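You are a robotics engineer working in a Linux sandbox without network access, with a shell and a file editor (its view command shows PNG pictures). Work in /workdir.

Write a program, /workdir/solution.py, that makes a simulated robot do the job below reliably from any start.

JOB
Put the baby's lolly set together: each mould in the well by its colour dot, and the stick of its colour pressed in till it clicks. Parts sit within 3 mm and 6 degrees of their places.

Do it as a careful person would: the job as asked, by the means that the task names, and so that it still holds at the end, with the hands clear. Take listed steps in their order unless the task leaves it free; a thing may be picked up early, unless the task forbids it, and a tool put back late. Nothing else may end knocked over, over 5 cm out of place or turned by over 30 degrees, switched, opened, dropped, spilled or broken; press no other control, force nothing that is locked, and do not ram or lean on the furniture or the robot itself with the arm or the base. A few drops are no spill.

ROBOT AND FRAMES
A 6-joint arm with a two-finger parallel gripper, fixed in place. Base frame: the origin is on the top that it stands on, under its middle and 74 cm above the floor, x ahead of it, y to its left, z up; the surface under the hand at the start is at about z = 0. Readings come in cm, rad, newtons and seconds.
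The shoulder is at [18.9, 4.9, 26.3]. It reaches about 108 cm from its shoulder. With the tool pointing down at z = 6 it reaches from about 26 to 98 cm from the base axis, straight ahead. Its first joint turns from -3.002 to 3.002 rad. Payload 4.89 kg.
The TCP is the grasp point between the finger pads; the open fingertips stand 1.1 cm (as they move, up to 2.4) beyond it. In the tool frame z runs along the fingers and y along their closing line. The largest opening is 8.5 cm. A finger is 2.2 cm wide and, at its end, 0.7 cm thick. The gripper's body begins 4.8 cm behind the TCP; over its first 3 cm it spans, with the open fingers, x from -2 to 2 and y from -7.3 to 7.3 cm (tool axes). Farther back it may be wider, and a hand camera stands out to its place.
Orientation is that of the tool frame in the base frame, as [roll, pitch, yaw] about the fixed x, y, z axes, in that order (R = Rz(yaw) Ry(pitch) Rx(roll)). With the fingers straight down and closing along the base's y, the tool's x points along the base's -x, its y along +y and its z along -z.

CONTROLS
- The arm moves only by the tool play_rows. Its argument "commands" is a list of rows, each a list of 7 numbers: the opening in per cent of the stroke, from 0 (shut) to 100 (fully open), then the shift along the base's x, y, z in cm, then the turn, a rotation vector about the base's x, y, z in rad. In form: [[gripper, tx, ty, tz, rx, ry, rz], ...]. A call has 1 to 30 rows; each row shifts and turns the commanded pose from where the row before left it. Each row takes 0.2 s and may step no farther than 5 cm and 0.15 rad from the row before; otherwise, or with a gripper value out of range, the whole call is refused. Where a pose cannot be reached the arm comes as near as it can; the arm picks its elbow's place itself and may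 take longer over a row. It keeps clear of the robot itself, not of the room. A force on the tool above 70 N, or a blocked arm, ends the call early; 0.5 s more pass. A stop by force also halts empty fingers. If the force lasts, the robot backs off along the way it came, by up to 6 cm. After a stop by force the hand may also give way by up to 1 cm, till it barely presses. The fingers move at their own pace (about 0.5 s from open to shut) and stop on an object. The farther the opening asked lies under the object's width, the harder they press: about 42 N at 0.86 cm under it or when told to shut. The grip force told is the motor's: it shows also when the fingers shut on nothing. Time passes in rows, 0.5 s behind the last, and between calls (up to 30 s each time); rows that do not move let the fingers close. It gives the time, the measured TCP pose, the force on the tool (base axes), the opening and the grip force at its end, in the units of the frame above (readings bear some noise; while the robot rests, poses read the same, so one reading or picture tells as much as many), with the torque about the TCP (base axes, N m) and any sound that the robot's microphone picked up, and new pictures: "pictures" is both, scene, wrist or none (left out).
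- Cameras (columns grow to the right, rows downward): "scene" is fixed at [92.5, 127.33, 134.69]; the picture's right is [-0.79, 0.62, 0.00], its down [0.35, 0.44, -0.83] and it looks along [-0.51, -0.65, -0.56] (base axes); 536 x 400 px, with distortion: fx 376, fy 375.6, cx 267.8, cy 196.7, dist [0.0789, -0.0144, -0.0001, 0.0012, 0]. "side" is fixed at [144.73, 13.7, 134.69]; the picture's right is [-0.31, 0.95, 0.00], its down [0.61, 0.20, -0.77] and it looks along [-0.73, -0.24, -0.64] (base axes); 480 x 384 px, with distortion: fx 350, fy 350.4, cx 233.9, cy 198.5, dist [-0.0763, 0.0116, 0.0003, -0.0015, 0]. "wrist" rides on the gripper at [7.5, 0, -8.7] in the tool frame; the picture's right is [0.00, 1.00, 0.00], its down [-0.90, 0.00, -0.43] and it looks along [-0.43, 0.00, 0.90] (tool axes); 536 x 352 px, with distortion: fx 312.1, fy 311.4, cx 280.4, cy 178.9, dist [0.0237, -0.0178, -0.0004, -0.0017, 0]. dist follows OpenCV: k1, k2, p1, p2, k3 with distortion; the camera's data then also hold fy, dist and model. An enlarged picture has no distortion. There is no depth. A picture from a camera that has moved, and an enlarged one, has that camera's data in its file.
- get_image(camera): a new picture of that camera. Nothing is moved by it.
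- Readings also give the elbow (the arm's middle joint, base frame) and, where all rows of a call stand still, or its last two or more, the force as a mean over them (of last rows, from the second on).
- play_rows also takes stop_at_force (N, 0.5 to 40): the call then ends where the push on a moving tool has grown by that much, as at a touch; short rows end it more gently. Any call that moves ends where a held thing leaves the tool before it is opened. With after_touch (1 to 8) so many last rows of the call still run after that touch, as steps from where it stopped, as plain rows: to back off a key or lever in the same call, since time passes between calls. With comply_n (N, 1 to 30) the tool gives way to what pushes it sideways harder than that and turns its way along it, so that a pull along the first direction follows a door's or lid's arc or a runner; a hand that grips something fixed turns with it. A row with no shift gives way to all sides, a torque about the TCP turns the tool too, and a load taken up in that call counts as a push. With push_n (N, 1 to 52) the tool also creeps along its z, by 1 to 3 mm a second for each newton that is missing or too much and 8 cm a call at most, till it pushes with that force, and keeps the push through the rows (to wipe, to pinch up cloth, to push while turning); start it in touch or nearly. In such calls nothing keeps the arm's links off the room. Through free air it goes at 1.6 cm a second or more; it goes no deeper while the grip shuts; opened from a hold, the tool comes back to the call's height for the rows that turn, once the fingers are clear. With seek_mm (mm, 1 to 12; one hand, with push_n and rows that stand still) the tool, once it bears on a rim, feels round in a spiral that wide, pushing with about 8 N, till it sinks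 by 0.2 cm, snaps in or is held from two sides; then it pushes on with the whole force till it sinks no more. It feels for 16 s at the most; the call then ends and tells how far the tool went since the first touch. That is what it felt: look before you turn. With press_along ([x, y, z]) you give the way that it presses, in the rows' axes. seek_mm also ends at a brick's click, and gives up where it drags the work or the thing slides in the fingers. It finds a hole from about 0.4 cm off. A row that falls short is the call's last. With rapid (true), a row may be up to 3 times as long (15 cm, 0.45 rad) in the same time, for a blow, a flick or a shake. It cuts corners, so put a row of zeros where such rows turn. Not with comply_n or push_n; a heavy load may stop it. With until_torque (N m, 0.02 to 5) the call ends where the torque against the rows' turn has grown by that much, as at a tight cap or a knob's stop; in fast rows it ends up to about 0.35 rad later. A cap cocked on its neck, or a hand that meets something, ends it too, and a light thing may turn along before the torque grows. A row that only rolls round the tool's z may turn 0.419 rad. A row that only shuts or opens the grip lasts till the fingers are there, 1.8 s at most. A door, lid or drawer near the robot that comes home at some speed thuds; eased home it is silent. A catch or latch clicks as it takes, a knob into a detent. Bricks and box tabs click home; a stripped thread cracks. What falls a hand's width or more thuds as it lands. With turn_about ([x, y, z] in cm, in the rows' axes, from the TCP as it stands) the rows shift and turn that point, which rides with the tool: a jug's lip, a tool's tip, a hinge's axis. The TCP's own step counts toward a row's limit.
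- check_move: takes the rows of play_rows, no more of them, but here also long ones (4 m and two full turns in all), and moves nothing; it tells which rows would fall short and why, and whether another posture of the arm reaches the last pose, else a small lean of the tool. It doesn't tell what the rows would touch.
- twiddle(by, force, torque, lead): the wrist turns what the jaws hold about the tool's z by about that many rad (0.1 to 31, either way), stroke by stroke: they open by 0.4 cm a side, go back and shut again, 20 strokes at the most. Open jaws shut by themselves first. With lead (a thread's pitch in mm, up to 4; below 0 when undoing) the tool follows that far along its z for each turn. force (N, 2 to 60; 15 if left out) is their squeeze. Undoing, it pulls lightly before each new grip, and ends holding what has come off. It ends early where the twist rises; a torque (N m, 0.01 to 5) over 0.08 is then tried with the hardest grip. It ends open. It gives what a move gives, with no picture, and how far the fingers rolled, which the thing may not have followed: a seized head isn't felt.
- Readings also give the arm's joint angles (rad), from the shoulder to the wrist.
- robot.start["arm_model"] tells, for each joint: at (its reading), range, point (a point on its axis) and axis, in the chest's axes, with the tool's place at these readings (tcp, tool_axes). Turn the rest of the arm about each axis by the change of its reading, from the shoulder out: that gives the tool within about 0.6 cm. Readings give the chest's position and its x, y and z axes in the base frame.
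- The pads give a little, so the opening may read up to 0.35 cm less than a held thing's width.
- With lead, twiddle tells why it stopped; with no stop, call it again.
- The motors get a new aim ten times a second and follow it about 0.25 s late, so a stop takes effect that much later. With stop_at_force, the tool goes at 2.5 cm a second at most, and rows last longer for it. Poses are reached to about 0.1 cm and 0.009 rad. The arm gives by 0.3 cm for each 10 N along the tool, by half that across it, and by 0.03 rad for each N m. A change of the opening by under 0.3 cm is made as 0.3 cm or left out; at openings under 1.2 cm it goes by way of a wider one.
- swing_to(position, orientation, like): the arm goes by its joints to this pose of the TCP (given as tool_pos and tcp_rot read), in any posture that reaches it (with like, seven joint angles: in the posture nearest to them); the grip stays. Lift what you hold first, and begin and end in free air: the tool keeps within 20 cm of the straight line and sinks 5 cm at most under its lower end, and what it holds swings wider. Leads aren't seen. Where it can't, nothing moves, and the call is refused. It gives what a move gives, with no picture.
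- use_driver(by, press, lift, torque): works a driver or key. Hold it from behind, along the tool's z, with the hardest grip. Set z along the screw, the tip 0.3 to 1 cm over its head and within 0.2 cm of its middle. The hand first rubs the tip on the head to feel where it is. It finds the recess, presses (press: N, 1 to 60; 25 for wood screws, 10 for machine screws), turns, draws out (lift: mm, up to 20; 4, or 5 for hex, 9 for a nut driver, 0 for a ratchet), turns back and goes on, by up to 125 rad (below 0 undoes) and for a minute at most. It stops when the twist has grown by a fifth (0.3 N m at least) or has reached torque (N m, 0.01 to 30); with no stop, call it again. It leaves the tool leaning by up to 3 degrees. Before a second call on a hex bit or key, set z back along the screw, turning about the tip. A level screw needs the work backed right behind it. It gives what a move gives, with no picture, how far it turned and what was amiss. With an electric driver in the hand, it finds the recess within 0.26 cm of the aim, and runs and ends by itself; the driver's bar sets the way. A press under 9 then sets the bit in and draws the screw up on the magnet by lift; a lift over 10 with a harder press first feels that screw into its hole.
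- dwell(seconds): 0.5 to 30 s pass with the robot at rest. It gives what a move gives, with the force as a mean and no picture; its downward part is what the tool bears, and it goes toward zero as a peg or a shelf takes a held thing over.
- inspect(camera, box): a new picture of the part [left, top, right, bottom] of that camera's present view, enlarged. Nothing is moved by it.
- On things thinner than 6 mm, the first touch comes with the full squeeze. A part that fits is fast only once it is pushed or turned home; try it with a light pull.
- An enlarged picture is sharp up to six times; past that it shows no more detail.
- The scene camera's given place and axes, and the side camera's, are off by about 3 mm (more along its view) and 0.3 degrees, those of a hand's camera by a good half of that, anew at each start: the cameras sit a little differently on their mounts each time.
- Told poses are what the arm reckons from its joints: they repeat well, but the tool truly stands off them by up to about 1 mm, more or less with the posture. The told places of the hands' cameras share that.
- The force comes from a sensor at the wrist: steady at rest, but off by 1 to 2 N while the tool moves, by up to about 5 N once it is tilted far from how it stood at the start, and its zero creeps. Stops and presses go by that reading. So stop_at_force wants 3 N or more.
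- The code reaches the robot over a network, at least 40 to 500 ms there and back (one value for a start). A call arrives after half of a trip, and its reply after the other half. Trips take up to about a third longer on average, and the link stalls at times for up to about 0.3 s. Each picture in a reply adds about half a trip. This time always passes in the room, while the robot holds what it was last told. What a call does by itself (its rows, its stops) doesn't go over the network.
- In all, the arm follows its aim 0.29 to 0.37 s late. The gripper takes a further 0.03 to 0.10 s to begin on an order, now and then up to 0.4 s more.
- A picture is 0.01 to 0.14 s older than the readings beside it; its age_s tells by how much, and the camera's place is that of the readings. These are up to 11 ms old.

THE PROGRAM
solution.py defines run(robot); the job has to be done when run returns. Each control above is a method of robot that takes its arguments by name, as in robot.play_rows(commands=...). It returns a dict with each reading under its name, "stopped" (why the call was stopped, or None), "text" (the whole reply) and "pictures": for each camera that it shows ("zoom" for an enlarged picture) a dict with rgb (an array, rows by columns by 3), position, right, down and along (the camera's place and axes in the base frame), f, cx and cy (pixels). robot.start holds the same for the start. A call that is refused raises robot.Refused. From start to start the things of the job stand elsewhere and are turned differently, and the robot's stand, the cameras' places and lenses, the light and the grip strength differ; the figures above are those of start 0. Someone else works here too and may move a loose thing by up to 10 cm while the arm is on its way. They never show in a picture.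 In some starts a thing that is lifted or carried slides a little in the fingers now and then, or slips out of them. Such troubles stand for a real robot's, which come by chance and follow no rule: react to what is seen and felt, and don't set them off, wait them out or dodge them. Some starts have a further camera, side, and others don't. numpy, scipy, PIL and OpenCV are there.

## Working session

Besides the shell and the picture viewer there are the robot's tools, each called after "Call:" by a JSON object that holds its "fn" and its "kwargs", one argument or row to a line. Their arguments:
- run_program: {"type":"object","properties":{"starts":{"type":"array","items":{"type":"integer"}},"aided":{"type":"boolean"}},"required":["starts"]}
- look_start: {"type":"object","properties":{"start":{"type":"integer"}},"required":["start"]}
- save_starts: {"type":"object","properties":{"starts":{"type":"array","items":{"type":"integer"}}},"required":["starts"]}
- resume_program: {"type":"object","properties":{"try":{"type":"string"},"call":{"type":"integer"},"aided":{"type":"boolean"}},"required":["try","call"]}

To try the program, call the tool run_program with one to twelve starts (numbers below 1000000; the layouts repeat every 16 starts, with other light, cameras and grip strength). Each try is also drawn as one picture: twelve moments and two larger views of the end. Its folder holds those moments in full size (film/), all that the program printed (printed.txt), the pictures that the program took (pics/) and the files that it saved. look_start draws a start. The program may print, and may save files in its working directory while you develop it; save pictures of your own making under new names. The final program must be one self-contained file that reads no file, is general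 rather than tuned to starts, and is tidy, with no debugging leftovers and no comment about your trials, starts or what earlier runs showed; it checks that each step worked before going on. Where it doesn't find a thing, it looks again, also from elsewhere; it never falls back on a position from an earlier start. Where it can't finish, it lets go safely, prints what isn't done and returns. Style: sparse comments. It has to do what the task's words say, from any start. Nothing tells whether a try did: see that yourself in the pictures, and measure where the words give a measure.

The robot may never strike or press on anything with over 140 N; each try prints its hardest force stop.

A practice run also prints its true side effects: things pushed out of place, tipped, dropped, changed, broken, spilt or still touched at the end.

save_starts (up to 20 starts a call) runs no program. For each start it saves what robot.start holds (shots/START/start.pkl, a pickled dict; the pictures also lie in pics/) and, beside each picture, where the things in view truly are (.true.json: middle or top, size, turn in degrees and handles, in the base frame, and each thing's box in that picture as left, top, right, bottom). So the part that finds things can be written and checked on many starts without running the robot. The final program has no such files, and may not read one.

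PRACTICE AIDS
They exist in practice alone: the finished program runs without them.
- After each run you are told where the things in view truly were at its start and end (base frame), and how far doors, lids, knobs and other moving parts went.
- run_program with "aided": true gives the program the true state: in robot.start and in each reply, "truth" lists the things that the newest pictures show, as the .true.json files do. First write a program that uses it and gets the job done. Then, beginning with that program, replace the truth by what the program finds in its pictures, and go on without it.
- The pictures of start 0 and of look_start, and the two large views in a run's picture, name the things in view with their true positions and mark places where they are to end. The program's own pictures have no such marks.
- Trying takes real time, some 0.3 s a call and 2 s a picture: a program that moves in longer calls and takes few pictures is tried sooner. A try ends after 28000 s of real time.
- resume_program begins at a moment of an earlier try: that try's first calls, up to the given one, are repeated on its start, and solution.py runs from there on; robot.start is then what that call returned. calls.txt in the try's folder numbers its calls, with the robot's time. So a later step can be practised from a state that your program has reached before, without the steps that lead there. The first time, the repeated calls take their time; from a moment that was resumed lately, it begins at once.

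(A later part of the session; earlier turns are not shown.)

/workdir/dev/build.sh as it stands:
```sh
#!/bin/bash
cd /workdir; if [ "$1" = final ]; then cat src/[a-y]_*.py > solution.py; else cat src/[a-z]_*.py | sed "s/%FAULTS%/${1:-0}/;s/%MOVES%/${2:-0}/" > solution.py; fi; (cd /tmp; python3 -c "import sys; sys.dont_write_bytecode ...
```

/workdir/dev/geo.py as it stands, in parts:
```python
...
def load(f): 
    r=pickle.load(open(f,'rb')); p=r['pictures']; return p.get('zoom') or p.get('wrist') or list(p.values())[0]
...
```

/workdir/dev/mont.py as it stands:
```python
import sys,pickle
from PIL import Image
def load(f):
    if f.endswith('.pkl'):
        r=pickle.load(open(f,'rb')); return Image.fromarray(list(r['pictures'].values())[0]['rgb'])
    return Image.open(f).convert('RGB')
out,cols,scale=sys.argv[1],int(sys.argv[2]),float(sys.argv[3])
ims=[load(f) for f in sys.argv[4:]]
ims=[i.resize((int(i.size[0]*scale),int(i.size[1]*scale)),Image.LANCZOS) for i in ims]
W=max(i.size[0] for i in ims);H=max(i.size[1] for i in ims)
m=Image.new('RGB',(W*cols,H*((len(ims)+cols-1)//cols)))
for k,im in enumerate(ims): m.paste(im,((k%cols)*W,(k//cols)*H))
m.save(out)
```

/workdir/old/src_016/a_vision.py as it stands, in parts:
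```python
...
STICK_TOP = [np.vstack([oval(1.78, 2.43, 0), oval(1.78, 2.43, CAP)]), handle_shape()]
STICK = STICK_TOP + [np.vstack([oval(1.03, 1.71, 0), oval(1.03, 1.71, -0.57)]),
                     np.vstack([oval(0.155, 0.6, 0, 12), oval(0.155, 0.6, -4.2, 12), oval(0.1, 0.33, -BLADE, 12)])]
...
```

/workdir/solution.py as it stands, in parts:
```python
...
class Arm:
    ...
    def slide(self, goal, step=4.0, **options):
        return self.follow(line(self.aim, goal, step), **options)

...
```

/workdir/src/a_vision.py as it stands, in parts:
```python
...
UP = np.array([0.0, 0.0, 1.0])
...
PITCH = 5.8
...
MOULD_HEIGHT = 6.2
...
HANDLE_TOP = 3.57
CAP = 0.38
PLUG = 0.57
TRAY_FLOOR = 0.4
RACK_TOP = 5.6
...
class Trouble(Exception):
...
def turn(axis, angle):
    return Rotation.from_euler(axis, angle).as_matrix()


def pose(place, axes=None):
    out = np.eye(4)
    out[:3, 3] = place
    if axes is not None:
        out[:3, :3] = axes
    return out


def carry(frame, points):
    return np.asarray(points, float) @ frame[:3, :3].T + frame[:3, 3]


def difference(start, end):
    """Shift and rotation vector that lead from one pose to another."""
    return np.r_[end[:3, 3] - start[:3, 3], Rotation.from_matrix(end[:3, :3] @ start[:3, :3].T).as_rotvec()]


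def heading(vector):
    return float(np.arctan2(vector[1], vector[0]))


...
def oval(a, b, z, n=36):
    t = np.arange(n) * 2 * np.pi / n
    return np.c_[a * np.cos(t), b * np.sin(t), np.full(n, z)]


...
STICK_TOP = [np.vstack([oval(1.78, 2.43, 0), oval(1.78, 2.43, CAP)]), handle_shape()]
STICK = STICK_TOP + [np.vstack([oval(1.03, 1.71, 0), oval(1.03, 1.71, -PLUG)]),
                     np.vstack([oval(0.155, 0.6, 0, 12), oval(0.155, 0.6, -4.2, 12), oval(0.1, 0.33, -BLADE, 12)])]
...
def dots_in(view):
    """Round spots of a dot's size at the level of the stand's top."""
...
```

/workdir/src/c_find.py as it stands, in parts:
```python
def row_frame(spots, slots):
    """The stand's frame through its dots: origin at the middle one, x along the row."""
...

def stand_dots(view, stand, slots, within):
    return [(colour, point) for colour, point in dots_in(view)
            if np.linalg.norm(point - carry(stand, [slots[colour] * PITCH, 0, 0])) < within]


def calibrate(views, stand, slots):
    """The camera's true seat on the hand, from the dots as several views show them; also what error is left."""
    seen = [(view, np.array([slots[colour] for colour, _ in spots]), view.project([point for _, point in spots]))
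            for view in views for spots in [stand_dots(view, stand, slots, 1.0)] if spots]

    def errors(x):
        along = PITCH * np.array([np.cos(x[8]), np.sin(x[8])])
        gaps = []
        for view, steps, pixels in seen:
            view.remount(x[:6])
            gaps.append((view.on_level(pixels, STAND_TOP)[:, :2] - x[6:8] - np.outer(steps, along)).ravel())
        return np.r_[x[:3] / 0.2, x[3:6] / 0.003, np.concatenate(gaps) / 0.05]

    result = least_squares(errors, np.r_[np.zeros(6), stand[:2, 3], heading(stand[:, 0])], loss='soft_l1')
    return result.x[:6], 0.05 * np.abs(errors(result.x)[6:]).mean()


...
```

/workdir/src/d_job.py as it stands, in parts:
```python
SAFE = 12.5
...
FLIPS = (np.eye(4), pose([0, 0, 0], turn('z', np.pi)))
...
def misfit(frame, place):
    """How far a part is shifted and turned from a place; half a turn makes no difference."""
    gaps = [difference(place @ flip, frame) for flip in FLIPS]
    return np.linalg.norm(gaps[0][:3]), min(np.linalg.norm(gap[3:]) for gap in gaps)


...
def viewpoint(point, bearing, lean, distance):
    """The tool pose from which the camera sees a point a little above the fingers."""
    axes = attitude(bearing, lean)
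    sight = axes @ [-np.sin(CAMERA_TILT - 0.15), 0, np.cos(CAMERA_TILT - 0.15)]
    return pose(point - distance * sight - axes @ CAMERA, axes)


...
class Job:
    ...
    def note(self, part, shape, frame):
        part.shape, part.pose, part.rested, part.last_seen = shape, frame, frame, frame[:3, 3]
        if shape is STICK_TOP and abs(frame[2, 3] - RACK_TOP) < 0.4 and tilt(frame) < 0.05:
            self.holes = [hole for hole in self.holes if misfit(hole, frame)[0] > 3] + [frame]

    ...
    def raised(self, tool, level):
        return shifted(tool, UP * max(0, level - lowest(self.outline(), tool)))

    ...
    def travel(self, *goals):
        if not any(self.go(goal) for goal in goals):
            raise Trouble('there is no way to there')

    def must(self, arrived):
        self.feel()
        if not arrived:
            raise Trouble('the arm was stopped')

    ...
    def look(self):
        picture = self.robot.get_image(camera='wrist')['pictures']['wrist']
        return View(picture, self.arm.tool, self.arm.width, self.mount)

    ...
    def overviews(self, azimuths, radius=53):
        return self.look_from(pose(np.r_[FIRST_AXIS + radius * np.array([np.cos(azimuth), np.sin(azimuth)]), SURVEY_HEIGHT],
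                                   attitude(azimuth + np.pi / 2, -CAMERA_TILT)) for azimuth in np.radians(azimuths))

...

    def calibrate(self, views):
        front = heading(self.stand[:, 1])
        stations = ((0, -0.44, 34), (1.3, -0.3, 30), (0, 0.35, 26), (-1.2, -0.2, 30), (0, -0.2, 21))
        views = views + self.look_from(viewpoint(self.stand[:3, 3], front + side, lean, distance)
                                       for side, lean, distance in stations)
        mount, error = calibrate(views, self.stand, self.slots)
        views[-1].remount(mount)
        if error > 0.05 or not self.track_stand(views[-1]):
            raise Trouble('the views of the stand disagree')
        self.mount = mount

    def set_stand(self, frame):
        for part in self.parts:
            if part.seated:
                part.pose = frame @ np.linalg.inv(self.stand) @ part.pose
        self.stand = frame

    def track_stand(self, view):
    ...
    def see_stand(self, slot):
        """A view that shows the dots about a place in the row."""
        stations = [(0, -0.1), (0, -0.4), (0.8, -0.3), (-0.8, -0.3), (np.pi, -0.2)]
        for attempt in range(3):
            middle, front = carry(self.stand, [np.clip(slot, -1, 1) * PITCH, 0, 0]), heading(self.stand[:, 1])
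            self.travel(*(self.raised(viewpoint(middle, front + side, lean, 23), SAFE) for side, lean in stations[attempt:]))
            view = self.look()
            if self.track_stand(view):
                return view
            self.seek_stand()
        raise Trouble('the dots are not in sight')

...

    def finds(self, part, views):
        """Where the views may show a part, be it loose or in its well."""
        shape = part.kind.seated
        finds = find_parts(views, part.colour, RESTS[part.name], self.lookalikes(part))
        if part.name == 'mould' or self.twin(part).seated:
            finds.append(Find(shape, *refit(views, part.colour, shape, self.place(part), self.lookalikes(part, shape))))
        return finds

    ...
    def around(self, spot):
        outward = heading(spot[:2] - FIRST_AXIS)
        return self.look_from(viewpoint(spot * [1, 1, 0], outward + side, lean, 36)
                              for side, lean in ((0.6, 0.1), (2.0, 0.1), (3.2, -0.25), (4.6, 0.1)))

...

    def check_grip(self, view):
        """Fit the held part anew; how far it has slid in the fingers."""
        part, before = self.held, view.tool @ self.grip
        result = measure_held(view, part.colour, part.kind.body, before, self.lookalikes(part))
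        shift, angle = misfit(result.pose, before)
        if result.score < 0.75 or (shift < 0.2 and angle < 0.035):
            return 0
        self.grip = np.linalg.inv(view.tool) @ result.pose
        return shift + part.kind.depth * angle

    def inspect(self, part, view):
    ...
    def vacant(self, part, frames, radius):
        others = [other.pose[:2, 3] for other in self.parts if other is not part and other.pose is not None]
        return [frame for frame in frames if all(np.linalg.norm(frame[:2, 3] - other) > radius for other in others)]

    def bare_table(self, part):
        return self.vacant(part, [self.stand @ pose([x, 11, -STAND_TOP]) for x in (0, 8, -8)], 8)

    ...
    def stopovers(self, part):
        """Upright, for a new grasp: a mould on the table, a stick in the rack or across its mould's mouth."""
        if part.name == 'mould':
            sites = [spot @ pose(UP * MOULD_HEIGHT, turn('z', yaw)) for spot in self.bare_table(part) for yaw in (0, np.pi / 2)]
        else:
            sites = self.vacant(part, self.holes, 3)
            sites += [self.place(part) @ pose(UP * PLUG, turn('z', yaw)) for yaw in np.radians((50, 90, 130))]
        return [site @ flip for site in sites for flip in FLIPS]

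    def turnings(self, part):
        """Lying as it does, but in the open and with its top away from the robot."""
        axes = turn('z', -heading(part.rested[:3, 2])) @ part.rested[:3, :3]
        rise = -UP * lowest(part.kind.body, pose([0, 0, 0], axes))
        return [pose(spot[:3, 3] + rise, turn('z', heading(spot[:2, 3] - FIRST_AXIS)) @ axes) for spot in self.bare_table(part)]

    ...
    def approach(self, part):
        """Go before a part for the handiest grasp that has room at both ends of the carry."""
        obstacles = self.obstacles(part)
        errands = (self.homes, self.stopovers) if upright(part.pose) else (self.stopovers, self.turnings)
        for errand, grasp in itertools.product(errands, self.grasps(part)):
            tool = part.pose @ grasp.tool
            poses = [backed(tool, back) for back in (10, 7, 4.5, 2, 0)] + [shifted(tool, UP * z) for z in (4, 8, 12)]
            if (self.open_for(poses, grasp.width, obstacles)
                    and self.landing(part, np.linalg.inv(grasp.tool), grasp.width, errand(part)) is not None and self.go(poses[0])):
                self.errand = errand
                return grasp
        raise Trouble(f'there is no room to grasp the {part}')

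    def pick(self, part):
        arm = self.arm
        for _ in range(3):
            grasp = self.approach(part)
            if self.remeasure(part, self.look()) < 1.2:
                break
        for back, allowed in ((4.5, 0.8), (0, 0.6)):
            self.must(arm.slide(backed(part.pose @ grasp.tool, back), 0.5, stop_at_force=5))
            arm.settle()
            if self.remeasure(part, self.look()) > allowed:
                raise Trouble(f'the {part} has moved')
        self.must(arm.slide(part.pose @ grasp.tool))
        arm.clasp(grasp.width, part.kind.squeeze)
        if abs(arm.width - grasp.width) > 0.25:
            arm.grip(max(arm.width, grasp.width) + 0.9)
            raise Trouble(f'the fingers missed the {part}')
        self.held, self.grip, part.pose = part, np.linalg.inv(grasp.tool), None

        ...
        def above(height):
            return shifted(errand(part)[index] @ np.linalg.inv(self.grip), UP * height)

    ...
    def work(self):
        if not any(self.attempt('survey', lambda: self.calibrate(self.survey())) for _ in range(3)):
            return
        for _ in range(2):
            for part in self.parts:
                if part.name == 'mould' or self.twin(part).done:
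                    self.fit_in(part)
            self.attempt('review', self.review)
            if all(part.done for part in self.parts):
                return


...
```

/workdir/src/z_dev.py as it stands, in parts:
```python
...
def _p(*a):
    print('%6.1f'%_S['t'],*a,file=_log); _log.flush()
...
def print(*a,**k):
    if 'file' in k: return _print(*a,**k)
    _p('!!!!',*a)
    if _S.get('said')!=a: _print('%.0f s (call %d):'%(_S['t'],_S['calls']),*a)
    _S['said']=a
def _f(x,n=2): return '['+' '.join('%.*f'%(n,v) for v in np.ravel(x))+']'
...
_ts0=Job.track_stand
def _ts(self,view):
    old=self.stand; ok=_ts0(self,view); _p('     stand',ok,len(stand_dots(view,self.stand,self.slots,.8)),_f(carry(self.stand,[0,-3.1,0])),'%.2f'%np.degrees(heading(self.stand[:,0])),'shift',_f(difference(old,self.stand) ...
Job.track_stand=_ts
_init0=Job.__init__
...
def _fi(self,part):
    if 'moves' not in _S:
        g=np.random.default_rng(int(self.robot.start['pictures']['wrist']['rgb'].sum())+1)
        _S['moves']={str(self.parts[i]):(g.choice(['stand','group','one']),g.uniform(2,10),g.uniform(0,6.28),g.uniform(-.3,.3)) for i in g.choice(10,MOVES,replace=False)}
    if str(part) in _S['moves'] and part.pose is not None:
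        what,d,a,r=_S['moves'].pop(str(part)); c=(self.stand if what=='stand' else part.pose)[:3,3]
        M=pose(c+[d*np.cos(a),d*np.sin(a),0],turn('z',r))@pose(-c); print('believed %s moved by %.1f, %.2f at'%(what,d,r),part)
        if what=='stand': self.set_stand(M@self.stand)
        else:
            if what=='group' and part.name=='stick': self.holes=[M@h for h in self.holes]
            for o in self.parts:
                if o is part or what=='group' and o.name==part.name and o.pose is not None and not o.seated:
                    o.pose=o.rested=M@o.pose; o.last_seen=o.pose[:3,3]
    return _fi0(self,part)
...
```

```bash
cd /workdir; awk '$1>192 && $1<290' runs/021_start7/trace.txt | grep -E "fit|find|LOOK|!!!|MOVED|APPROACH|stopped|DROP" | cut -c1-175 | head -24; awk '$1>540 && $1<575' runs/021_start2001/trace.txt | grep -E "fit|!!!|MOVED|stopped|SLID" | cut -c1-200; f=$(awk '$1>196 && /LOOK/ {print $4}' runs/021_start7/trace.txt | head -4 | sed 's#.*#runs/021_start7/&.pkl#'); python3 dev/mont.py /tmp/a.png 2 1 $f
```

```text
 196.4 DROP yellow stick 0.55
 196.4 !!!! yellow stick: the yellow stick slipped out
 202.2 #165 LOOK v036 around<seek drift [-0.03 0.04 -0.04] bearing 8 slant 6
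 205.8 #168 LOOK v037 around<seek drift [-0.00 0.02 -0.01] bearing 89 slant 6
 209.2 #171 LOOK v038 around<seek drift [0.01 0.00 0.01] bearing 157 slant 14
 213.0 #174 LOOK v039 around<seek drift [0.02 -0.05 0.02] bearing 238 slant 6
 213.0      find yellow stick 0.59 [52.34 -22.79 5.79] yaw -22.7 tilt 0.0 | err [0.04 -1.49 -2.91] yaw -18.7 true tilt 118
 213.0      find yellow stick 0.30 [35.38 -45.37 1.85] yaw 156.6 tilt 108.9 | err [-16.92 -24.07 -6.85] yaw -19.4 true tilt 118
 213.0      find yellow stick 0.21 [52.23 -21.38 7.99] yaw 99.6 tilt 108.9 | err [-0.07 -0.08 -0.71] yaw -76.4 true tilt 118
 213.0      find yellow stick 0.21 [52.61 -46.85 1.86] yaw 74.8 tilt 108.9 | err [0.31 -25.55 -6.84] yaw 78.8 true tilt 118
 213.0      fit finds<sort_out yellow stick score 0.43 [52.27 -22.79 6.49] yaw -2.8 tilt 0.0 | err [-0.03 -1.49 -2.21] yaw 1.2 true tilt 118 moved [0.541 0.074]
 213.0      fit finds<sort_out yellow stick score 0.53 [52.26 -22.91 6.30] yaw -2.4 tilt 7.3 | err [-0.04 -1.61 -2.40] yaw 1.6 true tilt 118 moved [0.531 0.144]
 233.1 #178 LOOK v040 overviews<seek drift [0.01 -0.02 0.02] bearing 5 slant 26
 235.5 #181 LOOK v041 overviews<seek drift [-0.00 0.02 -0.03] bearing 25 slant 25
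 237.9 #184 LOOK v042 overviews<seek drift [0.02 0.04 -0.02] bearing 45 slant 25
 240.3 #187 LOOK v043 overviews<seek drift [0.03 -0.02 -0.01] bearing 65 slant 25
 242.8 #190 LOOK v044 overviews<seek drift [-0.01 0.00 0.03] bearing 85 slant 26
 245.2 #193 LOOK v045 overviews<seek drift [0.03 0.00 -0.02] bearing 105 slant 25
 247.7 #196 LOOK v046 overviews<seek drift [-0.03 -0.02 -0.01] bearing 125 slant 25
 247.7      find yellow stick 0.81 [52.41 -21.59 9.03] yaw 11.1 tilt 109.2 | err [0.11 -0.29 0.33] yaw 15.1 true tilt 118
 247.7      find yellow stick 0.48 [51.48 -20.97 1.82] yaw -1.4 tilt 81.1 | err [-0.82 0.33 -6.88] yaw 2.6 true tilt 118
 247.7      find yellow stick 0.45 [51.51 -23.30 1.76] yaw 31.2 tilt 49.4 | err [-0.79 -2.00 -6.94] yaw 35.2 true tilt 118
 247.7      find yellow stick 0.37 [52.16 -22.19 5.12] yaw 129.6 tilt 0.0 | err [-0.14 -0.89 -3.58] yaw -46.4 true tilt 118
 247.7      fit finds<sort_out yellow stick score 0.61 [52.09 -22.74 6.50] yaw -26.2 tilt 0.0 | err [-0.21 -1.44 -2.20] yaw -22.2 true tilt 118 moved [0.643 0.482]
 542.6      fit remeasure<pick green mould score 1.00 [70.33 33.26 3.53] yaw 37.8 tilt 0.1 | err [0.03 -0.04 0.03] yaw 0.8 true tilt 0 moved [0.055 0.004]
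 550.8    SLID green mould [-0.00 0.00 3.50] -> [-0.00 0.06 3.13] true tilt 6 thought 6
 552.4      fit check_grip<hover green mould score 0.98 [42.59 8.51 15.97] yaw 49.5 tilt 0.6 | err [0.09 -0.09 -0.13] yaw -1.5 true tilt 0 slide [-0.12 -0.03 -0.31 -0.01 -0.01 0.02]
 556.4      fit check_grip<seat green mould score 1.00 [42.51 8.52 8.09] yaw 49.3 tilt 0.5 | err [0.11 -0.08 -0.11] yaw -1.7 true tilt 0 slide [-0.04 -0.02 0.05 -0.00 0.00 0.02]
 557.6    MOVED red lolly mould [48.5, 16.2, 4.9] -108.0 88 -> [48.7, 16.4, 4.9] -98.0 89
 561.1 #417 _follow<seat 18 [42.42 8.61 7.99] F [-0.1 -0.3 1.4] M [0.01 0.04 0.02] w 2.64 17.2 j7 0.538 stopped in row 15: the force on the tool changed by as much as was asked; the commanded pose now
 561.1 !!!! green mould: the mould did not go into its well
 567.1      fit check_grip<hover green mould score 0.99 [42.47 8.66 15.61] yaw 49.6 tilt 0.1 | err [0.07 -0.04 -0.09] yaw -1.4 true tilt 0 slide [0.04 0.01 -0.04 0.00 0.00 0.01]
 570.9      fit check_grip<seat green mould score 1.00 [42.49 8.62 8.07] yaw 49.2 tilt 0.4 | err [0.09 -0.18 -0.13] yaw -1.8 true tilt 0 slide [-0.03 -0.03 0.06 -0.00 0.00 0.02]
```

View /tmp/a.png

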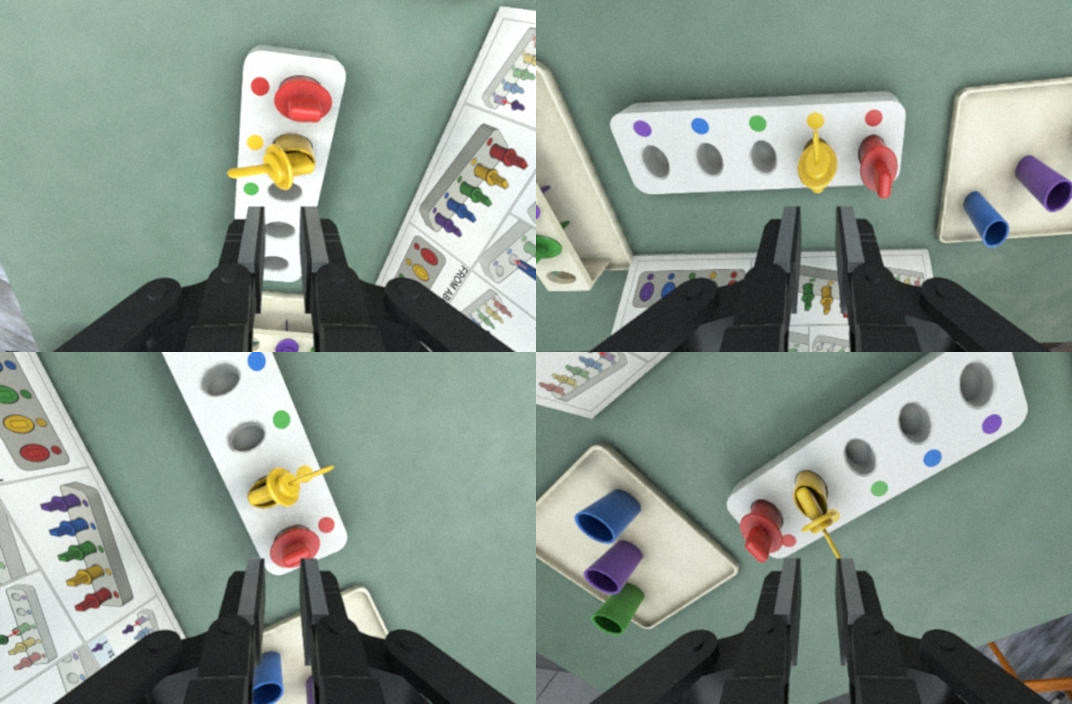

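```bash
cd /workdir; python3 - <<'E'
def edit(p,pairs):
    s=open(p).read()
    for a,b in pairs:
        if isinstance(a,tuple):
            i=s.index(a[0]); j=s.index(a[1],i); s=s[:i]+b+s[j:]
        else:
            assert s.count(a)==1,(a,s.count(a)); s=s.replace(a,b)
    open(p,'w').write(s)
edit('src/a_vision.py',[("CAP = 0.38\nPLUG = 0.57\n","CAP = 0.38\n"),("oval(1.03, 1.71, -PLUG)","oval(1.03, 1.71, -0.57)")])
edit('src/c_find.py',[(("def stand_dots(","def calibrate("),'''def stand_dots(spots, stand, slots, within):
    return [(colour, point) for colour, point in spots
            if np.linalg.norm(point - carry(stand, [slots[colour] * PITCH, 0, 0])) < within]


def find_row(views, slots, tolerance):
    """The stand's frame from any three or more of its dots, or None."""
    spots = [spot for view in views for spot in dots_in(view)]
    rows = [stand_dots(spots, row_frame(pair, slots)[0], slots, 3 * tolerance)
            for pair in itertools.combinations(spots, 2) if pair[0][0] != pair[1][0]]
    for row in sorted(rows, key=len, reverse=True):
        if len(dict(row)) > 2 and row_frame(row, slots)[1] < tolerance:
            return row_frame(row, slots)[0]
    return None


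'''),("[stand_dots(view, stand, slots, 1.0)]","[stand_dots(dots_in(view), stand, slots, 1.0)]")])
edit('src/d_job.py',[
(('        """Upright, for a new grasp: a mould','    def turnings'),'''        """Upright, for a new grasp: a stick in the rack, a mould on the table."""
        sites = self.vacant(part, self.holes, 3)
        if part.name == 'mould':
            sites = [spot @ pose(UP * MOULD_HEIGHT, turn('z', yaw)) for spot in self.bare_table(part) for yaw in (0, np.pi / 2)]
        return [site @ flip for site in sites for flip in FLIPS]

'''),
("(self.stopovers, self.turnings)","(self.stopovers, self.homes, self.turnings)"),
("error > 0.05 or not self.track_stand(views[-1])","error > 0.05 or not self.track_stand(views[-1:])"),
(("    def set_stand(","    def finds("),'''    def track_stand(self, views, tolerance=0.12):
        frame = find_row(views, self.slots, tolerance)
        if frame is None:
            return False
        for part in self.parts:
            if part.seated:
                self.note(part, part.shape, frame @ np.linalg.inv(self.stand) @ part.pose)
        self.stand = frame
        return True

    def see_stand(self, slot):
        """A view that shows the dots about a place in the row."""
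        stations = [(0, -0.1), (0, -0.4), (0.8, -0.3), (-0.8, -0.3), (np.pi, -0.2)]
        for attempt in range(4):
            before = self.stand
            middle, front = carry(before, [np.clip(slot, -1, 1) * PITCH, 0, 0]), heading(before[:, 1])
            self.travel(*(self.raised(viewpoint(middle, front + side, lean, 23), SAFE) for side, lean in stations[attempt // 2:]))
            view = self.look()
            if not self.track_stand([view]):
                self.track_stand(self.overviews((-60, -35, -10, 15), 46) if attempt == 2 else self.around(middle), 0.4)
            elif misfit(self.stand, before)[0] < 2:
                return view
        raise Trouble('the dots are not in sight')

'''),
('''        """Fit the held part anew; how far it has slid in the fingers."""''','''        """Fit the held part anew, as it may have slid in the fingers."""'''),
('''        if result.score < 0.75 or (shift < 0.2 and angle < 0.035):
            return 0
        self.grip = np.linalg.inv(view.tool) @ result.pose
        return shift + part.kind.depth * angle
''','''        if result.score > 0.75 and (shift > 0.2 or angle > 0.035):
            self.grip = np.linalg.inv(view.tool) @ result.pose
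'''),
('''            view = self.look()
            self.track_stand(view)
            if self.check_grip(view) < 0.8:
                break
''','''            self.take_stock()
            shift, angle = misfit(self.raised(above(0), SAFE), self.arm.aim)
            if shift + part.kind.depth * angle < 1:
                break
'''),
('''        view = self.look()
        self.track_stand(view)
        self.check_grip(view)
        self.must(arm.slide(above(3.8)''','''        self.take_stock()
        self.must(arm.slide(above(3.8)'''),
('''    def check_grip(self, view):
        """Fit the held part anew, as it may have slid in the fingers."""
        part, before = self.held, view.tool @ self.grip
''','''    def take_stock(self):
        """Measure the stand and the held part anew, as that may have slid in the fingers."""
        view = self.look()
        self.track_stand([view])
        part, before = self.held, view.tool @ self.grip
'''),
('''        for _ in range(2):
            for part in self.parts:''','''        for _ in range(3):
            for part in self.parts:'''),
])
edit('src/z_dev.py',[
(("def _ts(self,view):","Job.track_stand=_ts"),'''def _ts(self,views,*a):
    old=self.stand; ok=_ts0(self,views,*a); _p('     stand',ok,len(stand_dots(dots_in(views[0]),self.stand,self.slots,.8)) if views else 0,_f(carry(self.stand,[0,-3.1,0])),'%.2f'%np.degrees(heading(self.stand[:,0])),'shift',_f(difference(old,self.stand)[[0,1,5]],3),'mount',_f(self.mount[:3])); return ok
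'''),
("if what=='stand': self.set_stand(M@self.stand)","""if what=='stand':
            self.stand=M@self.stand
            for o in self.parts:
                if o.seated: self.note(o,o.shape,M@o.pose)"""),
("['stand','group','one']","['stand','stand','group','one']"),
])
E
dev/build.sh 0 3; grep -n "check_grip\|set_stand\|seek_stand" solution.py
```

```text
1428 solution.py
```

Call:
{"fn": "run_program", "kwargs": {
  "starts": [4001,4009,4003,4004,4005,4012]
}}

```text
start 4001: the program ran to its end; ended at 657 s after 471 calls; force stops 0; side effects: none; picture: runs/022_start4001/film.png
truly, at the start (base frame, cm): lolly stand middle [41.8, 9.1, 1.8], turned -130.0 degrees; red lolly mould middle [75.8, 26.1, 3.5], turned -143.0 degrees; yellow lolly mould middle [61.6, 26.6, 3.5], turned -143.0 degrees; green lolly mould middle [70.3, 33.3, 3.5], turned -143.0 degrees; blue lolly mould middle [67.0, 19.4, 3.5], turned -143.0 degrees; purple lolly mould middle [68.7, 26.4, 3.5], turned -143.0 degrees; red lolly stick middle [34.0, -25.5, 5.1], turned -42.0 degrees; yellow lolly stick middle [22.0, -14.7, 5.1], turned -42.0 degrees; green lolly stick middle [30.0, -21.9, 5.1], turned -42.0 degrees; blue lolly stick middle [18.0, -11.0, 5.1], turned -42.0 degrees; purple lolly stick middle [26.0, -18.3, 5.1], turned -42.0 degrees; cream mould tray middle [68.7, 26.4, 0.7], turned -143.0 degrees
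truly, at the end (base frame, cm): lolly stand middle [41.8, 9.1, 1.8], turned -130.0 degrees; red lolly mould middle [49.8, 17.6, 3.9], turned -129.0 degrees; yellow lolly mould middle [46.1, 13.0, 3.9], turned -130.0 degrees; green lolly mould middle [42.3, 8.7, 3.9], turned -128.0 degrees; blue lolly mould middle [38.8, 4.2, 3.9], turned -130.0 degrees; purple lolly mould middle [35.1, -0.3, 3.9], turned -130.0 degrees; red lolly stick middle [49.8, 17.6, 6.5], turned -130.0 degrees; yellow lolly stick middle [46.1, 13.1, 6.5], turned -129.0 degrees; green lolly stick middle [42.3, 8.7, 6.5], turned 50.0 degrees; blue lolly stick middle [38.8, 4.2, 6.6], turned 51.0 degrees; purple lolly stick middle [35.1, -0.3, 6.6], turned -130.0 degrees; leaflet middle [63.3, -12.3, 13.3], turned -135.0 degrees; cream stick tray middle [26.0, -18.3, 2.8], turned -132.0 degrees; cream mould tray middle [68.7, 26.4, 0.7], turned -143.0 degrees; yellow bar middle [40.0, 11.0, -22.7], turned -135.0 degrees; new bar middle [36.2, 7.2, -22.7], turned -135.0 degrees
236 s (call 172): believed group moved by 7.1, -0.01 at green mould
242 s (call 178): green mould: the green mould is not where it was
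499 s (call 369): believed group moved by 3.8, -0.20 at purple mould
505 s (call 375): purple mould: the purple mould is not where it was
571 s (call 416): believed one moved by 9.4, -0.17 at purple stick
582 s (call 426): purple stick: the purple stick is not where it was
657 s (call 471): The lolly set is put together.

start 4009: the program ran to its end; ended at 523 s after 403 calls; force stops 0; side effects: none; picture: runs/022_start4009/film.png
truly, at the start (base frame, cm): lolly stand middle [44.6, 6.4, 1.8], turned -135.0 degrees; red lolly mould middle [73.6, 26.2, 3.5], turned -135.0 degrees; yellow lolly mould middle [59.4, 24.8, 3.5], turned -135.0 degrees; green lolly mould middle [67.2, 32.5, 3.5], turned -135.0 degrees; blue lolly mould middle [65.8, 18.4, 3.5], turned -135.0 degrees; purple lolly mould middle [66.5, 25.5, 3.5], turned -135.0 degrees; red lolly stick middle [34.4, -25.0, 5.1], turned -52.0 degrees; yellow lolly stick middle [24.3, -12.3, 5.1], turned -52.0 degrees; green lolly stick middle [31.0, -20.8, 5.1], turned -52.0 degrees; blue lolly stick middle [20.9, -8.1, 5.1], turned -52.0 degrees; purple lolly stick middle [27.7, -16.6, 5.1], turned -52.0 degrees; leaflet middle [63.7, -12.2, 13.3], turned -135.0 degrees; cream stick tray middle [27.7, -16.6, 2.8], turned -142.0 degrees
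truly, at the end (base frame, cm): lolly stand middle [44.6, 6.4, 1.8], turned -135.0 degrees; red lolly mould middle [53.4, 14.1, 3.9], turned -135.0 degrees; yellow lolly mould middle [49.2, 9.9, 3.9], turned -136.0 degrees; green lolly mould middle [45.2, 5.8, 3.9], turned -133.0 degrees; blue lolly mould middle [41.1, 1.7, 3.9], turned -135.0 degrees; purple lolly mould middle [37.0, -2.3, 3.9], turned -135.0 degrees; red lolly stick middle [53.4, 14.1, 6.6], turned -135.0 degrees; yellow lolly stick middle [49.2, 10.0, 6.5], turned 45.0 degrees; green lolly stick middle [45.1, 5.8, 6.5], turned -135.0 degrees; blue lolly stick middle [41.1, 1.7, 6.5], turned 46.0 degrees; purple lolly stick middle [37.0, -2.4, 6.5], turned -135.0 degrees; leaflet middle [63.7, -12.2, 13.3], turned -135.0 degrees; cream stick tray middle [27.7, -16.6, 2.8], turned -142.0 degrees; cream mould tray middle [66.5, 25.5, 0.7], turned -135.0 degrees
45 s (call 34): believed stand moved by 8.8, -0.30 at red mould
80 s (call 64): believed group moved by 7.6, -0.02 at red stick
88 s (call 70): red stick: the red stick is not where it was
264 s (call 194): believed one moved by 2.4, 0.09 at green mould
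523 s (call 403): The lolly set is put together.

start 4003: the program ran to its end; ended at 534 s after 389 calls; force stops 0; side effects: none; picture: runs/022_start4003/film.png
truly, at the start (base frame, cm): lolly stand middle [49.3, -19.2, 1.8], turned -161.0 degrees; red lolly mould middle [84.9, -21.5, 3.5], turned -168.0 degrees; yellow lolly mould middle [72.3, -15.0, 3.5], turned -168.0 degrees; green lolly mould middle [83.0, -12.7, 3.5], turned -168.0 degrees; blue lolly mould middle [74.2, -23.8, 3.5], turned -168.0 degrees; purple lolly mould middle [78.6, -18.2, 3.5], turned -168.0 degrees; red lolly stick middle [18.5, -34.4, 5.1], turned -102.0 degrees; yellow lolly stick middle [21.8, -18.5, 5.1], turned -102.0 degrees; green lolly stick middle [19.6, -29.1, 5.1], turned -102.0 degrees; blue lolly stick middle [22.9, -13.2, 5.1], turned -102.0 degrees; purple lolly stick middle [20.7, -23.8, 5.1], turned -102.0 degrees; leaflet middle [50.2, -46.4, 13.3], turned 180.0 degrees; cream mould tray middle [78.6, -18.2, 0.7], turned -168.0 degrees
truly, at the end (base frame, cm): lolly stand middle [49.3, -19.2, 1.8], turned -161.0 degrees; red lolly mould middle [60.5, -16.0, 3.9], turned -160.0 degrees; yellow lolly mould middle [55.1, -17.9, 3.9], turned -159.0 degrees; green lolly mould middle [49.6, -19.8, 3.9], turned -160.0 degrees; blue lolly mould middle [44.2, -21.8, 3.9], turned -160.0 degrees; purple lolly mould middle [38.6, -23.8, 3.9], turned -160.0 degrees; red lolly stick middle [60.5, -16.0, 6.5], turned 20.0 degrees; yellow lolly stick middle [55.1, -17.9, 6.5], turned 20.0 degrees; green lolly stick middle [49.5, -19.8, 6.6], turned 20.0 degrees; blue lolly stick middle [44.1, -21.7, 6.5], turned 20.0 degrees; purple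 lolly stick middle [38.6, -23.8, 6.5], turned 19.0 degrees; leaflet middle [50.2, -46.4, 13.3], turned 180.0 degrees; cream stick tray middle [20.7, -23.8, 2.8], turned 168.0 degrees; cream mould tray middle [78.6, -18.2, 0.7], turned -168.0 degrees
230 s (call 170): believed stand moved by 9.0, 0.09 at green mould
359 s (call 266): believed stand moved by 4.2, 0.00 at blue stick
411 s (call 304): believed one moved by 5.8, 0.04 at purple mould
417 s (call 310): purple mould: the purple mould is not where it was
534 s (call 389): The lolly set is put together.

start 4004: the program ran to its end; ended at 610 s after 416 calls; force stops 0; side effects: none; picture: runs/022_start4004/film.png
truly, at the start (base frame, cm): lolly stand middle [47.5, -20.7, 1.8], turned 159.0 degrees; red lolly mould middle [82.0, -31.4, 3.5], turned 180.0 degrees; yellow lolly mould middle [71.0, -22.3, 3.5], turned 180.0 degrees; green lolly mould middle [82.0, -22.4, 3.5], turned 180.0 degrees; blue lolly mould middle [71.0, -31.3, 3.5], turned 180.0 degrees; purple lolly mould middle [76.5, -26.9, 3.5], turned 180.0 degrees; red lolly stick middle [18.1, -38.7, 5.1], turned -91.0 degrees; yellow lolly stick middle [18.5, -22.5, 5.1], turned -91.0 degrees; green lolly stick middle [18.3, -33.3, 5.1], turned -91.0 degrees; blue lolly stick middle [18.6, -17.1, 5.1], turned -91.0 degrees; purple lolly stick middle [18.4, -27.9, 5.1], turned -91.0 degrees; cream stick tray middle [18.4, -27.9, 2.8], turned 179.0 degrees; leaflet middle [46.7, -50.0, 13.3], turned 180.0 degrees
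truly, at the end (base frame, cm): lolly stand middle [47.5, -20.7, 1.8], turned 159.0 degrees; red lolly mould middle [58.1, -25.6, 3.9], turned 159.0 degrees; yellow lolly mould middle [52.6, -23.5, 3.9], turned 160.0 degrees; green lolly mould middle [47.2, -21.5, 3.9], turned 159.0 degrees; blue lolly mould middle [41.7, -19.4, 3.9], turned 159.0 degrees; purple lolly mould middle [36.3, -17.3, 3.9], turned 159.0 degrees; red lolly stick middle [58.1, -25.6, 6.5], turned -21.0 degrees; yellow lolly stick middle [52.6, -23.5, 6.5], turned -21.0 degrees; green lolly stick middle [47.2, -21.5, 6.5], turned -21.0 degrees; blue lolly stick middle [41.7, -19.3, 6.6], turned -21.0 degrees; purple lolly stick middle [36.3, -17.3, 6.5], turned -21.0 degrees; leaflet middle [46.7, -50.0, 13.3], turned 180.0 degrees; cream stick tray middle [18.4, -27.9, 2.8], turned 179.0 degrees; cream mould tray middle [76.5, -26.9, 0.7], turned 180.0 degrees; orange bar middle [52.1, -16.9, -22.7], turned 180.0 degrees; red bar middle [57.5, -16.9, -22.7], turned 180.0 degrees
90 s (call 62): believed group moved by 8.4, 0.15 at red stick
96 s (call 68): red stick: the red stick is not where it was
196 s (call 130): believed group moved by 3.5, -0.15 at yellow mould
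200 s (call 136): yellow mould: the yellow mould is not where it was
468 s (call 313): believed stand moved by 7.9, -0.04 at blue stick
609 s (call 416): The lolly set is put together.

start 4005: the program ran to its end; ended at 559 s after 410 calls; force stops 0; side effects: none; picture: runs/022_start4005/film.png
truly, at the start (base frame, cm): lolly stand middle [46.1, -22.0, 1.8], turned 178.0 degrees; red lolly mould middle [83.8, -31.7, 3.5], turned 170.0 degrees; yellow lolly mould middle [74.4, -21.0, 3.5], turned 170.0 degrees; green lolly mould middle [85.3, -22.8, 3.5], turned 170.0 degrees; blue lolly mould middle [72.9, -29.8, 3.5], turned 170.0 degrees; purple lolly mould middle [79.1, -26.3, 3.5], turned 170.0 degrees; red lolly stick middle [16.7, -38.2, 5.1], turned -98.0 degrees; yellow lolly stick middle [19.0, -22.2, 5.1], turned -98.0 degrees; green lolly stick middle [17.5, -32.9, 5.1], turned -98.0 degrees; blue lolly stick middle [19.8, -16.8, 5.1], turned -98.0 degrees; purple lolly stick middle [18.3, -27.5, 5.1], turned -98.0 degrees; cream stick tray middle [18.3, -27.5, 2.8], turned 172.0 degrees; leaflet middle [46.7, -50.0, 13.3], turned 180.0 degrees
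truly, at the end (base frame, cm): lolly stand middle [46.1, -22.0, 1.8], turned 178.0 degrees; red lolly mould middle [57.8, -23.2, 3.9], turned 178.0 degrees; yellow lolly mould middle [52.0, -22.9, 3.9], turned 178.0 degrees; green lolly mould middle [46.2, -22.8, 3.9], turned 178.0 degrees; blue lolly mould middle [40.4, -22.6, 3.9], turned 178.0 degrees; purple lolly mould middle [34.6, -22.3, 3.9], turned 178.0 degrees; red lolly stick middle [57.8, -23.2, 6.5], turned -2.0 degrees; yellow lolly stick middle [52.0, -22.9, 6.5], turned -2.0 degrees; green lolly stick middle [46.2, -22.8, 6.6], turned -2.0 degrees; blue lolly stick middle [40.4, -22.5, 6.5], turned -2.0 degrees; purple lolly stick middle [34.6, -22.3, 6.5], turned -2.0 degrees; leaflet middle [46.7, -50.0, 13.3], turned 180.0 degrees; cream stick tray middle [18.3, -27.5, 2.8], turned 172.0 degrees; cream mould tray middle [79.1, -26.3, 0.7], turned 170.0 degrees
138 s (call 108): believed one moved by 3.9, 0.27 at yellow mould
142 s (call 114): yellow mould: the yellow mould is not where it was
252 s (call 190): believed group moved by 8.9, 0.25 at green mould
258 s (call 196): green mould: the green mould is not where it was
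335 s (call 237): believed stand moved by 8.9, -0.08 at green stick
559 s (call 410): The lolly set is put together.

start 4012: the program ran to its end; ended at 469 s after 387 calls; force stops 0; side effects: none; picture: runs/022_start4012/film.png
truly, at the start (base frame, cm): lolly stand middle [49.7, -23.8, 1.8], turned -175.0 degrees; red lolly mould middle [86.7, -33.3, 3.5], turned -170.0 degrees; yellow lolly mould middle [74.3, -26.4, 3.5], turned -170.0 degrees; green lolly mould middle [85.1, -24.5, 3.5], turned -170.0 degrees; blue lolly mould middle [75.9, -35.3, 3.5], turned -170.0 degrees; purple lolly mould middle [80.5, -29.9, 3.5], turned -170.0 degrees; red lolly stick middle [19.3, -41.1, 5.1], turned -101.0 degrees; yellow lolly stick middle [22.4, -25.2, 5.1], turned -101.0 degrees; green lolly stick middle [20.3, -35.8, 5.1], turned -101.0 degrees; blue lolly stick middle [23.4, -19.9, 5.1], turned -101.0 degrees; purple lolly stick middle [21.3, -30.5, 5.1], turned -101.0 degrees; cream stick tray middle [21.3, -30.5, 2.8], turned 169.0 degrees; leaflet middle [50.2, -53.5, 13.3], turned 180.0 degrees
truly, at the end (base frame, cm): lolly stand middle [49.7, -23.8, 1.8], turned -175.0 degrees; red lolly mould middle [61.4, -23.5, 3.9], turned -174.0 degrees; yellow lolly mould middle [55.7, -24.0, 3.9], turned -174.0 degrees; green lolly mould middle [49.9, -24.6, 3.9], turned -175.0 degrees; blue lolly mould middle [44.1, -25.1, 3.9], turned -174.0 degrees; purple lolly mould middle [38.3, -25.7, 3.9], turned -174.0 degrees; red lolly stick middle [61.4, -23.4, 6.5], turned 6.0 degrees; yellow lolly stick middle [55.7, -24.0, 6.5], turned 6.0 degrees; green lolly stick middle [49.9, -24.7, 6.6], turned 5.0 degrees; blue lolly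 stick middle [44.1, -25.1, 6.5], turned 5.0 degrees; purple lolly stick middle [38.3, -25.6, 6.6], turned -174.0 degrees; leaflet middle [50.2, -53.5, 13.3], turned 180.0 degrees; cream stick tray middle [21.3, -30.5, 2.8], turned 169.0 degrees; cream mould tray middle [80.5, -29.9, 0.7], turned -170.0 degrees; yellow bar middle [50.2, -20.5, -22.7], turned 180.0 degrees; new bar middle [44.8, -20.5, -22.7], turned 180.0 degrees
75 s (call 61): believed stand moved by 6.6, -0.22 at red stick
208 s (call 173): believed stand moved by 9.9, -0.11 at green mould
387 s (call 316): believed stand moved by 6.4, 0.22 at purple mould
469 s (call 387): The lolly set is put together.
```

```bash
cd /workdir; cat dev/ev.py; ls runs/022_start4003 | grep -v pkl; tail -5 runs/022_start4003/printed.txt | cut -c1-300; grep -h "fit inspect<review\|fit inspect<attempt" runs/022_start4003/trace.txt | cut -c1-150 | tail -5; grep -h "stand True" runs/022_start4003/trace.txt | tail -3
```

```text
exec(open('/workdir/dev/off.py').read())
import re,os
def cases(runs):
    for D in runs:
        look=None; seen=set()
        for l in open(D+'/trace.txt'):
            m=re.search(r'LOOK v(\d+)',l)
            if m: look=int(m.group(1))
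            m=re.search(r'fit (\w+)<(\w+) (\w+) (\w+) score ([\d.]+)',l)
            if m and (look,m.group(3),m.group(4)) not in seen:
                seen.add((look,m.group(3),m.group(4))); yield D,look,m.group(1),m.group(2),m.group(3),m.group(4),float(m.group(5))
ORDER={'red':2,'yellow':1,'green':0,'blue':-1,'purple':-2}
def known_for(v,c,name,seated):
    k=[(DOT,v.stand@pose([ORDER[c]*PITCH,0,0]))]; place=v.stand@pose([ORDER[c]*PITCH,-DOT_OFFSET,SEAT-STAND_TOP])
    if seated or name=='stick': k.append((WELL,place))
    if name=='stick' and not seated: k.append((MOULD_TOP,place))
    return k
RUNS=sorted(glob.glob('/workdir/runs/01[12]_start*'))
calls.txt
film
film.png
pics
printed.txt
solution.py
trace.txt
230 s (call 170): believed stand moved by 9.0, 0.09 at green mould
359 s (call 266): believed stand moved by 4.2, 0.00 at blue stick
411 s (call 304): believed one moved by 5.8, 0.04 at purple mould
417 s (call 310): purple mould: the purple mould is not where it was
534 s (call 389): The lolly set is put together.
 533.8      fit inspect<attempt red stick score 1.00 [60.55 -15.91 6.50] yaw 19.4 tilt 0.1 moved [0.061 0.002]
 533.8      fit inspect<attempt yellow stick score 1.00 [55.07 -17.77 6.51] yaw 19.1 tilt 0.1 moved [0.131 0.006]
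 533.8      fit inspect<attempt green stick score 1.00 [49.57 -19.71 6.51] yaw 20.3 tilt 0.0 moved [0.122 0.014]
 533.8      fit inspect<attempt blue stick score 1.00 [44.18 -21.63 6.50] yaw 19.9 tilt 0.0 moved [0.156 0.008]
 533.8      fit inspect<attempt purple stick score 0.95 [38.67 -23.66 6.50] yaw 18.6 tilt 0.0 moved [0.055 0.016]
 472.4      stand True 3 [49.31 -19.10 3.60] 19.49 shift [0.000 -0.031 -0.001] mount [0.14 -0.01 0.05]
 505.9      stand True 5 [49.35 -19.09 3.60] 19.51 shift [0.036 0.008 0.000] mount [0.14 -0.01 0.05]
 533.8      stand True 5 [49.32 -19.08 3.60] 19.51 shift [-0.029 0.008 0.000] mount [0.14 -0.01 0.05]
```

View /workdir/runs/022_start4003/film.png

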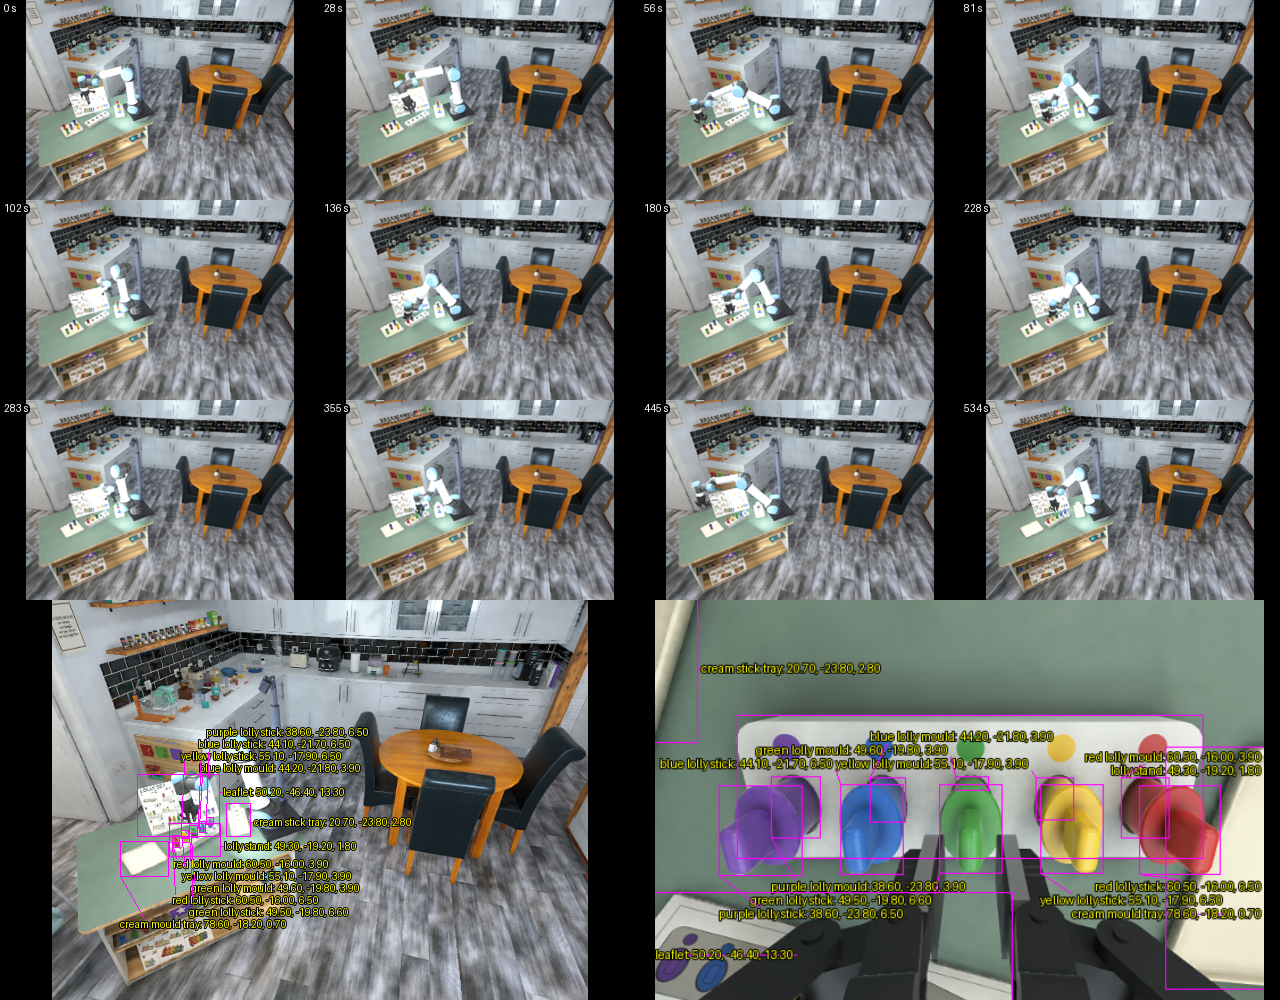

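```bash
cd /workdir; python3 - <<'E'
import pickle,glob,numpy as np
for s in range(16):
    try: d=pickle.load(open(f'shots/{s}/start.pkl','rb'))
    except Exception as e: print(s,e); continue
    p=np.array(d['tool_pos']); print(s,p,np.round(np.degrees(np.arctan2(p[1],p[0]-6))),d['tcp_rot'],list(d['pictures']),np.round(d['pictures']['scene']['position']))
E
for d in runs/017* runs/022*; do echo -n "$(grep -c 'LOOK.*overviews<survey' $d/trace.txt) "; done; echo; cat runs/017*/trace.txt runs/022*/trace.txt | grep "fit remeasure<pick\|fit inspect\|fit check_grip\|fit take_stock" | awk '{k=$3" "$5; s=$7; if(s<0.8) c[k]++; n[k]++; if(!(k in m)||s<m[k]) m[k]=s} END{for(k in n) print k,n[k],"below0.8:",c[k]+0,"min",m[k]}'
```

```text
0 [ 32.75 -32.55  33.55] -51.0 [-3.14, 0.0, -3.14] ['scene', 'wrist', 'side'] [ 92. 127. 135.]
1 [46.6  36.59 32.08] 42.0 [-3.141, 0.0, -3.142] ['scene', 'wrist', 'side'] [-21. 120. 103.]
2 [ 50.02 -12.41  33.84] -16.0 [3.14, 0.0, -3.141] ['scene', 'wrist', 'side'] [ 81. 107.  91.]
3 [ 51.06 -10.84  31.09] -14.0 [-3.141, 0.002, -3.14] ['scene', 'wrist', 'side'] [ 79.  68. 152.]
4 [ 42.25 -18.84  31.62] -27.0 [-3.14, 0.0, 3.141] ['scene', 'wrist', 'side'] [ 85. 192. 150.]
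5 [ 39.01 -27.91  35.53] -40.0 [-3.141, 0.0, -3.141] ['scene', 'wrist', 'side'] [94. 92. 92.]
6 [ 43.74 -31.79  34.73] -40.0 [-3.138, 0.001, -3.14] ['scene', 'wrist', 'side'] [132.  39. 147.]
7 [ 47.71 -11.79  29.28] -16.0 [3.142, 0.0, 3.142] ['scene', 'wrist', 'side'] [ 60. 167. 131.]
8 [ 41.17 -37.03  26.13] -46.0 [-3.142, 0.0, 3.14] ['scene', 'wrist', 'side'] [ 98. 140.  99.]
9 [43.02 20.12 31.66] 29.0 [-3.141, 0.0, -3.14] ['scene', 'wrist', 'side'] [ 13. 102. 120.]
10 [ 11.55 -57.05  27.99] -84.0 [-3.141, 0.0, -3.141] ['scene', 'wrist', 'side'] [109.  50. 100.]
11 [ 44.53 -41.33  30.39] -47.0 [-3.142, 0.0, -3.142] ['scene', 'wrist', 'side'] [143.  76. 100.]
12 [ 26.52 -43.4   28.82] -65.0 [-3.141, 0.0, 3.141] ['scene', 'wrist', 'side'] [ 74. 144. 144.]
13 [ 14.04 -43.94  26.3 ] -80.0 [-3.141, 0.0, 3.141] ['scene', 'wrist', 'side'] [140.  38. 130.]
14 [ 23.59 -39.61  28.77] -66.0 [-3.142, 0.0, -3.141] ['scene', 'wrist', 'side'] [131.  47. 142.]
15 [49.83  0.85 25.91] 1.0 [3.14, 0.0, -3.142] ['scene', 'wrist', 'side'] [82. 99. 97.]
6 6 6 6 6 6 6 6 6 6 6 6 6 6 6 6 6 6 
remeasure<pick stick 277 below0.8: 6 min 0.00
take_stock<seat mould 30 below0.8: 0 min 0.86
take_stock<hover mould 30 below0.8: 0 min 0.81
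check_grip<deliver mould 60 below0.8: 0 min 0.89
inspect<attempt stick 93 below0.8: 0 min 0.92
remeasure<pick mould 285 below0.8: 12 min 0.00
inspect<handle mould 90 below0.8: 0 min 1.00
inspect<attempt mould 2 below0.8: 0 min 1.00
check_grip<seat mould 60 below0.8: 0 min 0.91
inspect<handle stick 89 below0.8: 0 min 0.95
take_stock<hover stick 33 below0.8: 0 min 0.92
check_grip<deliver stick 61 below0.8: 0 min 0.92
```

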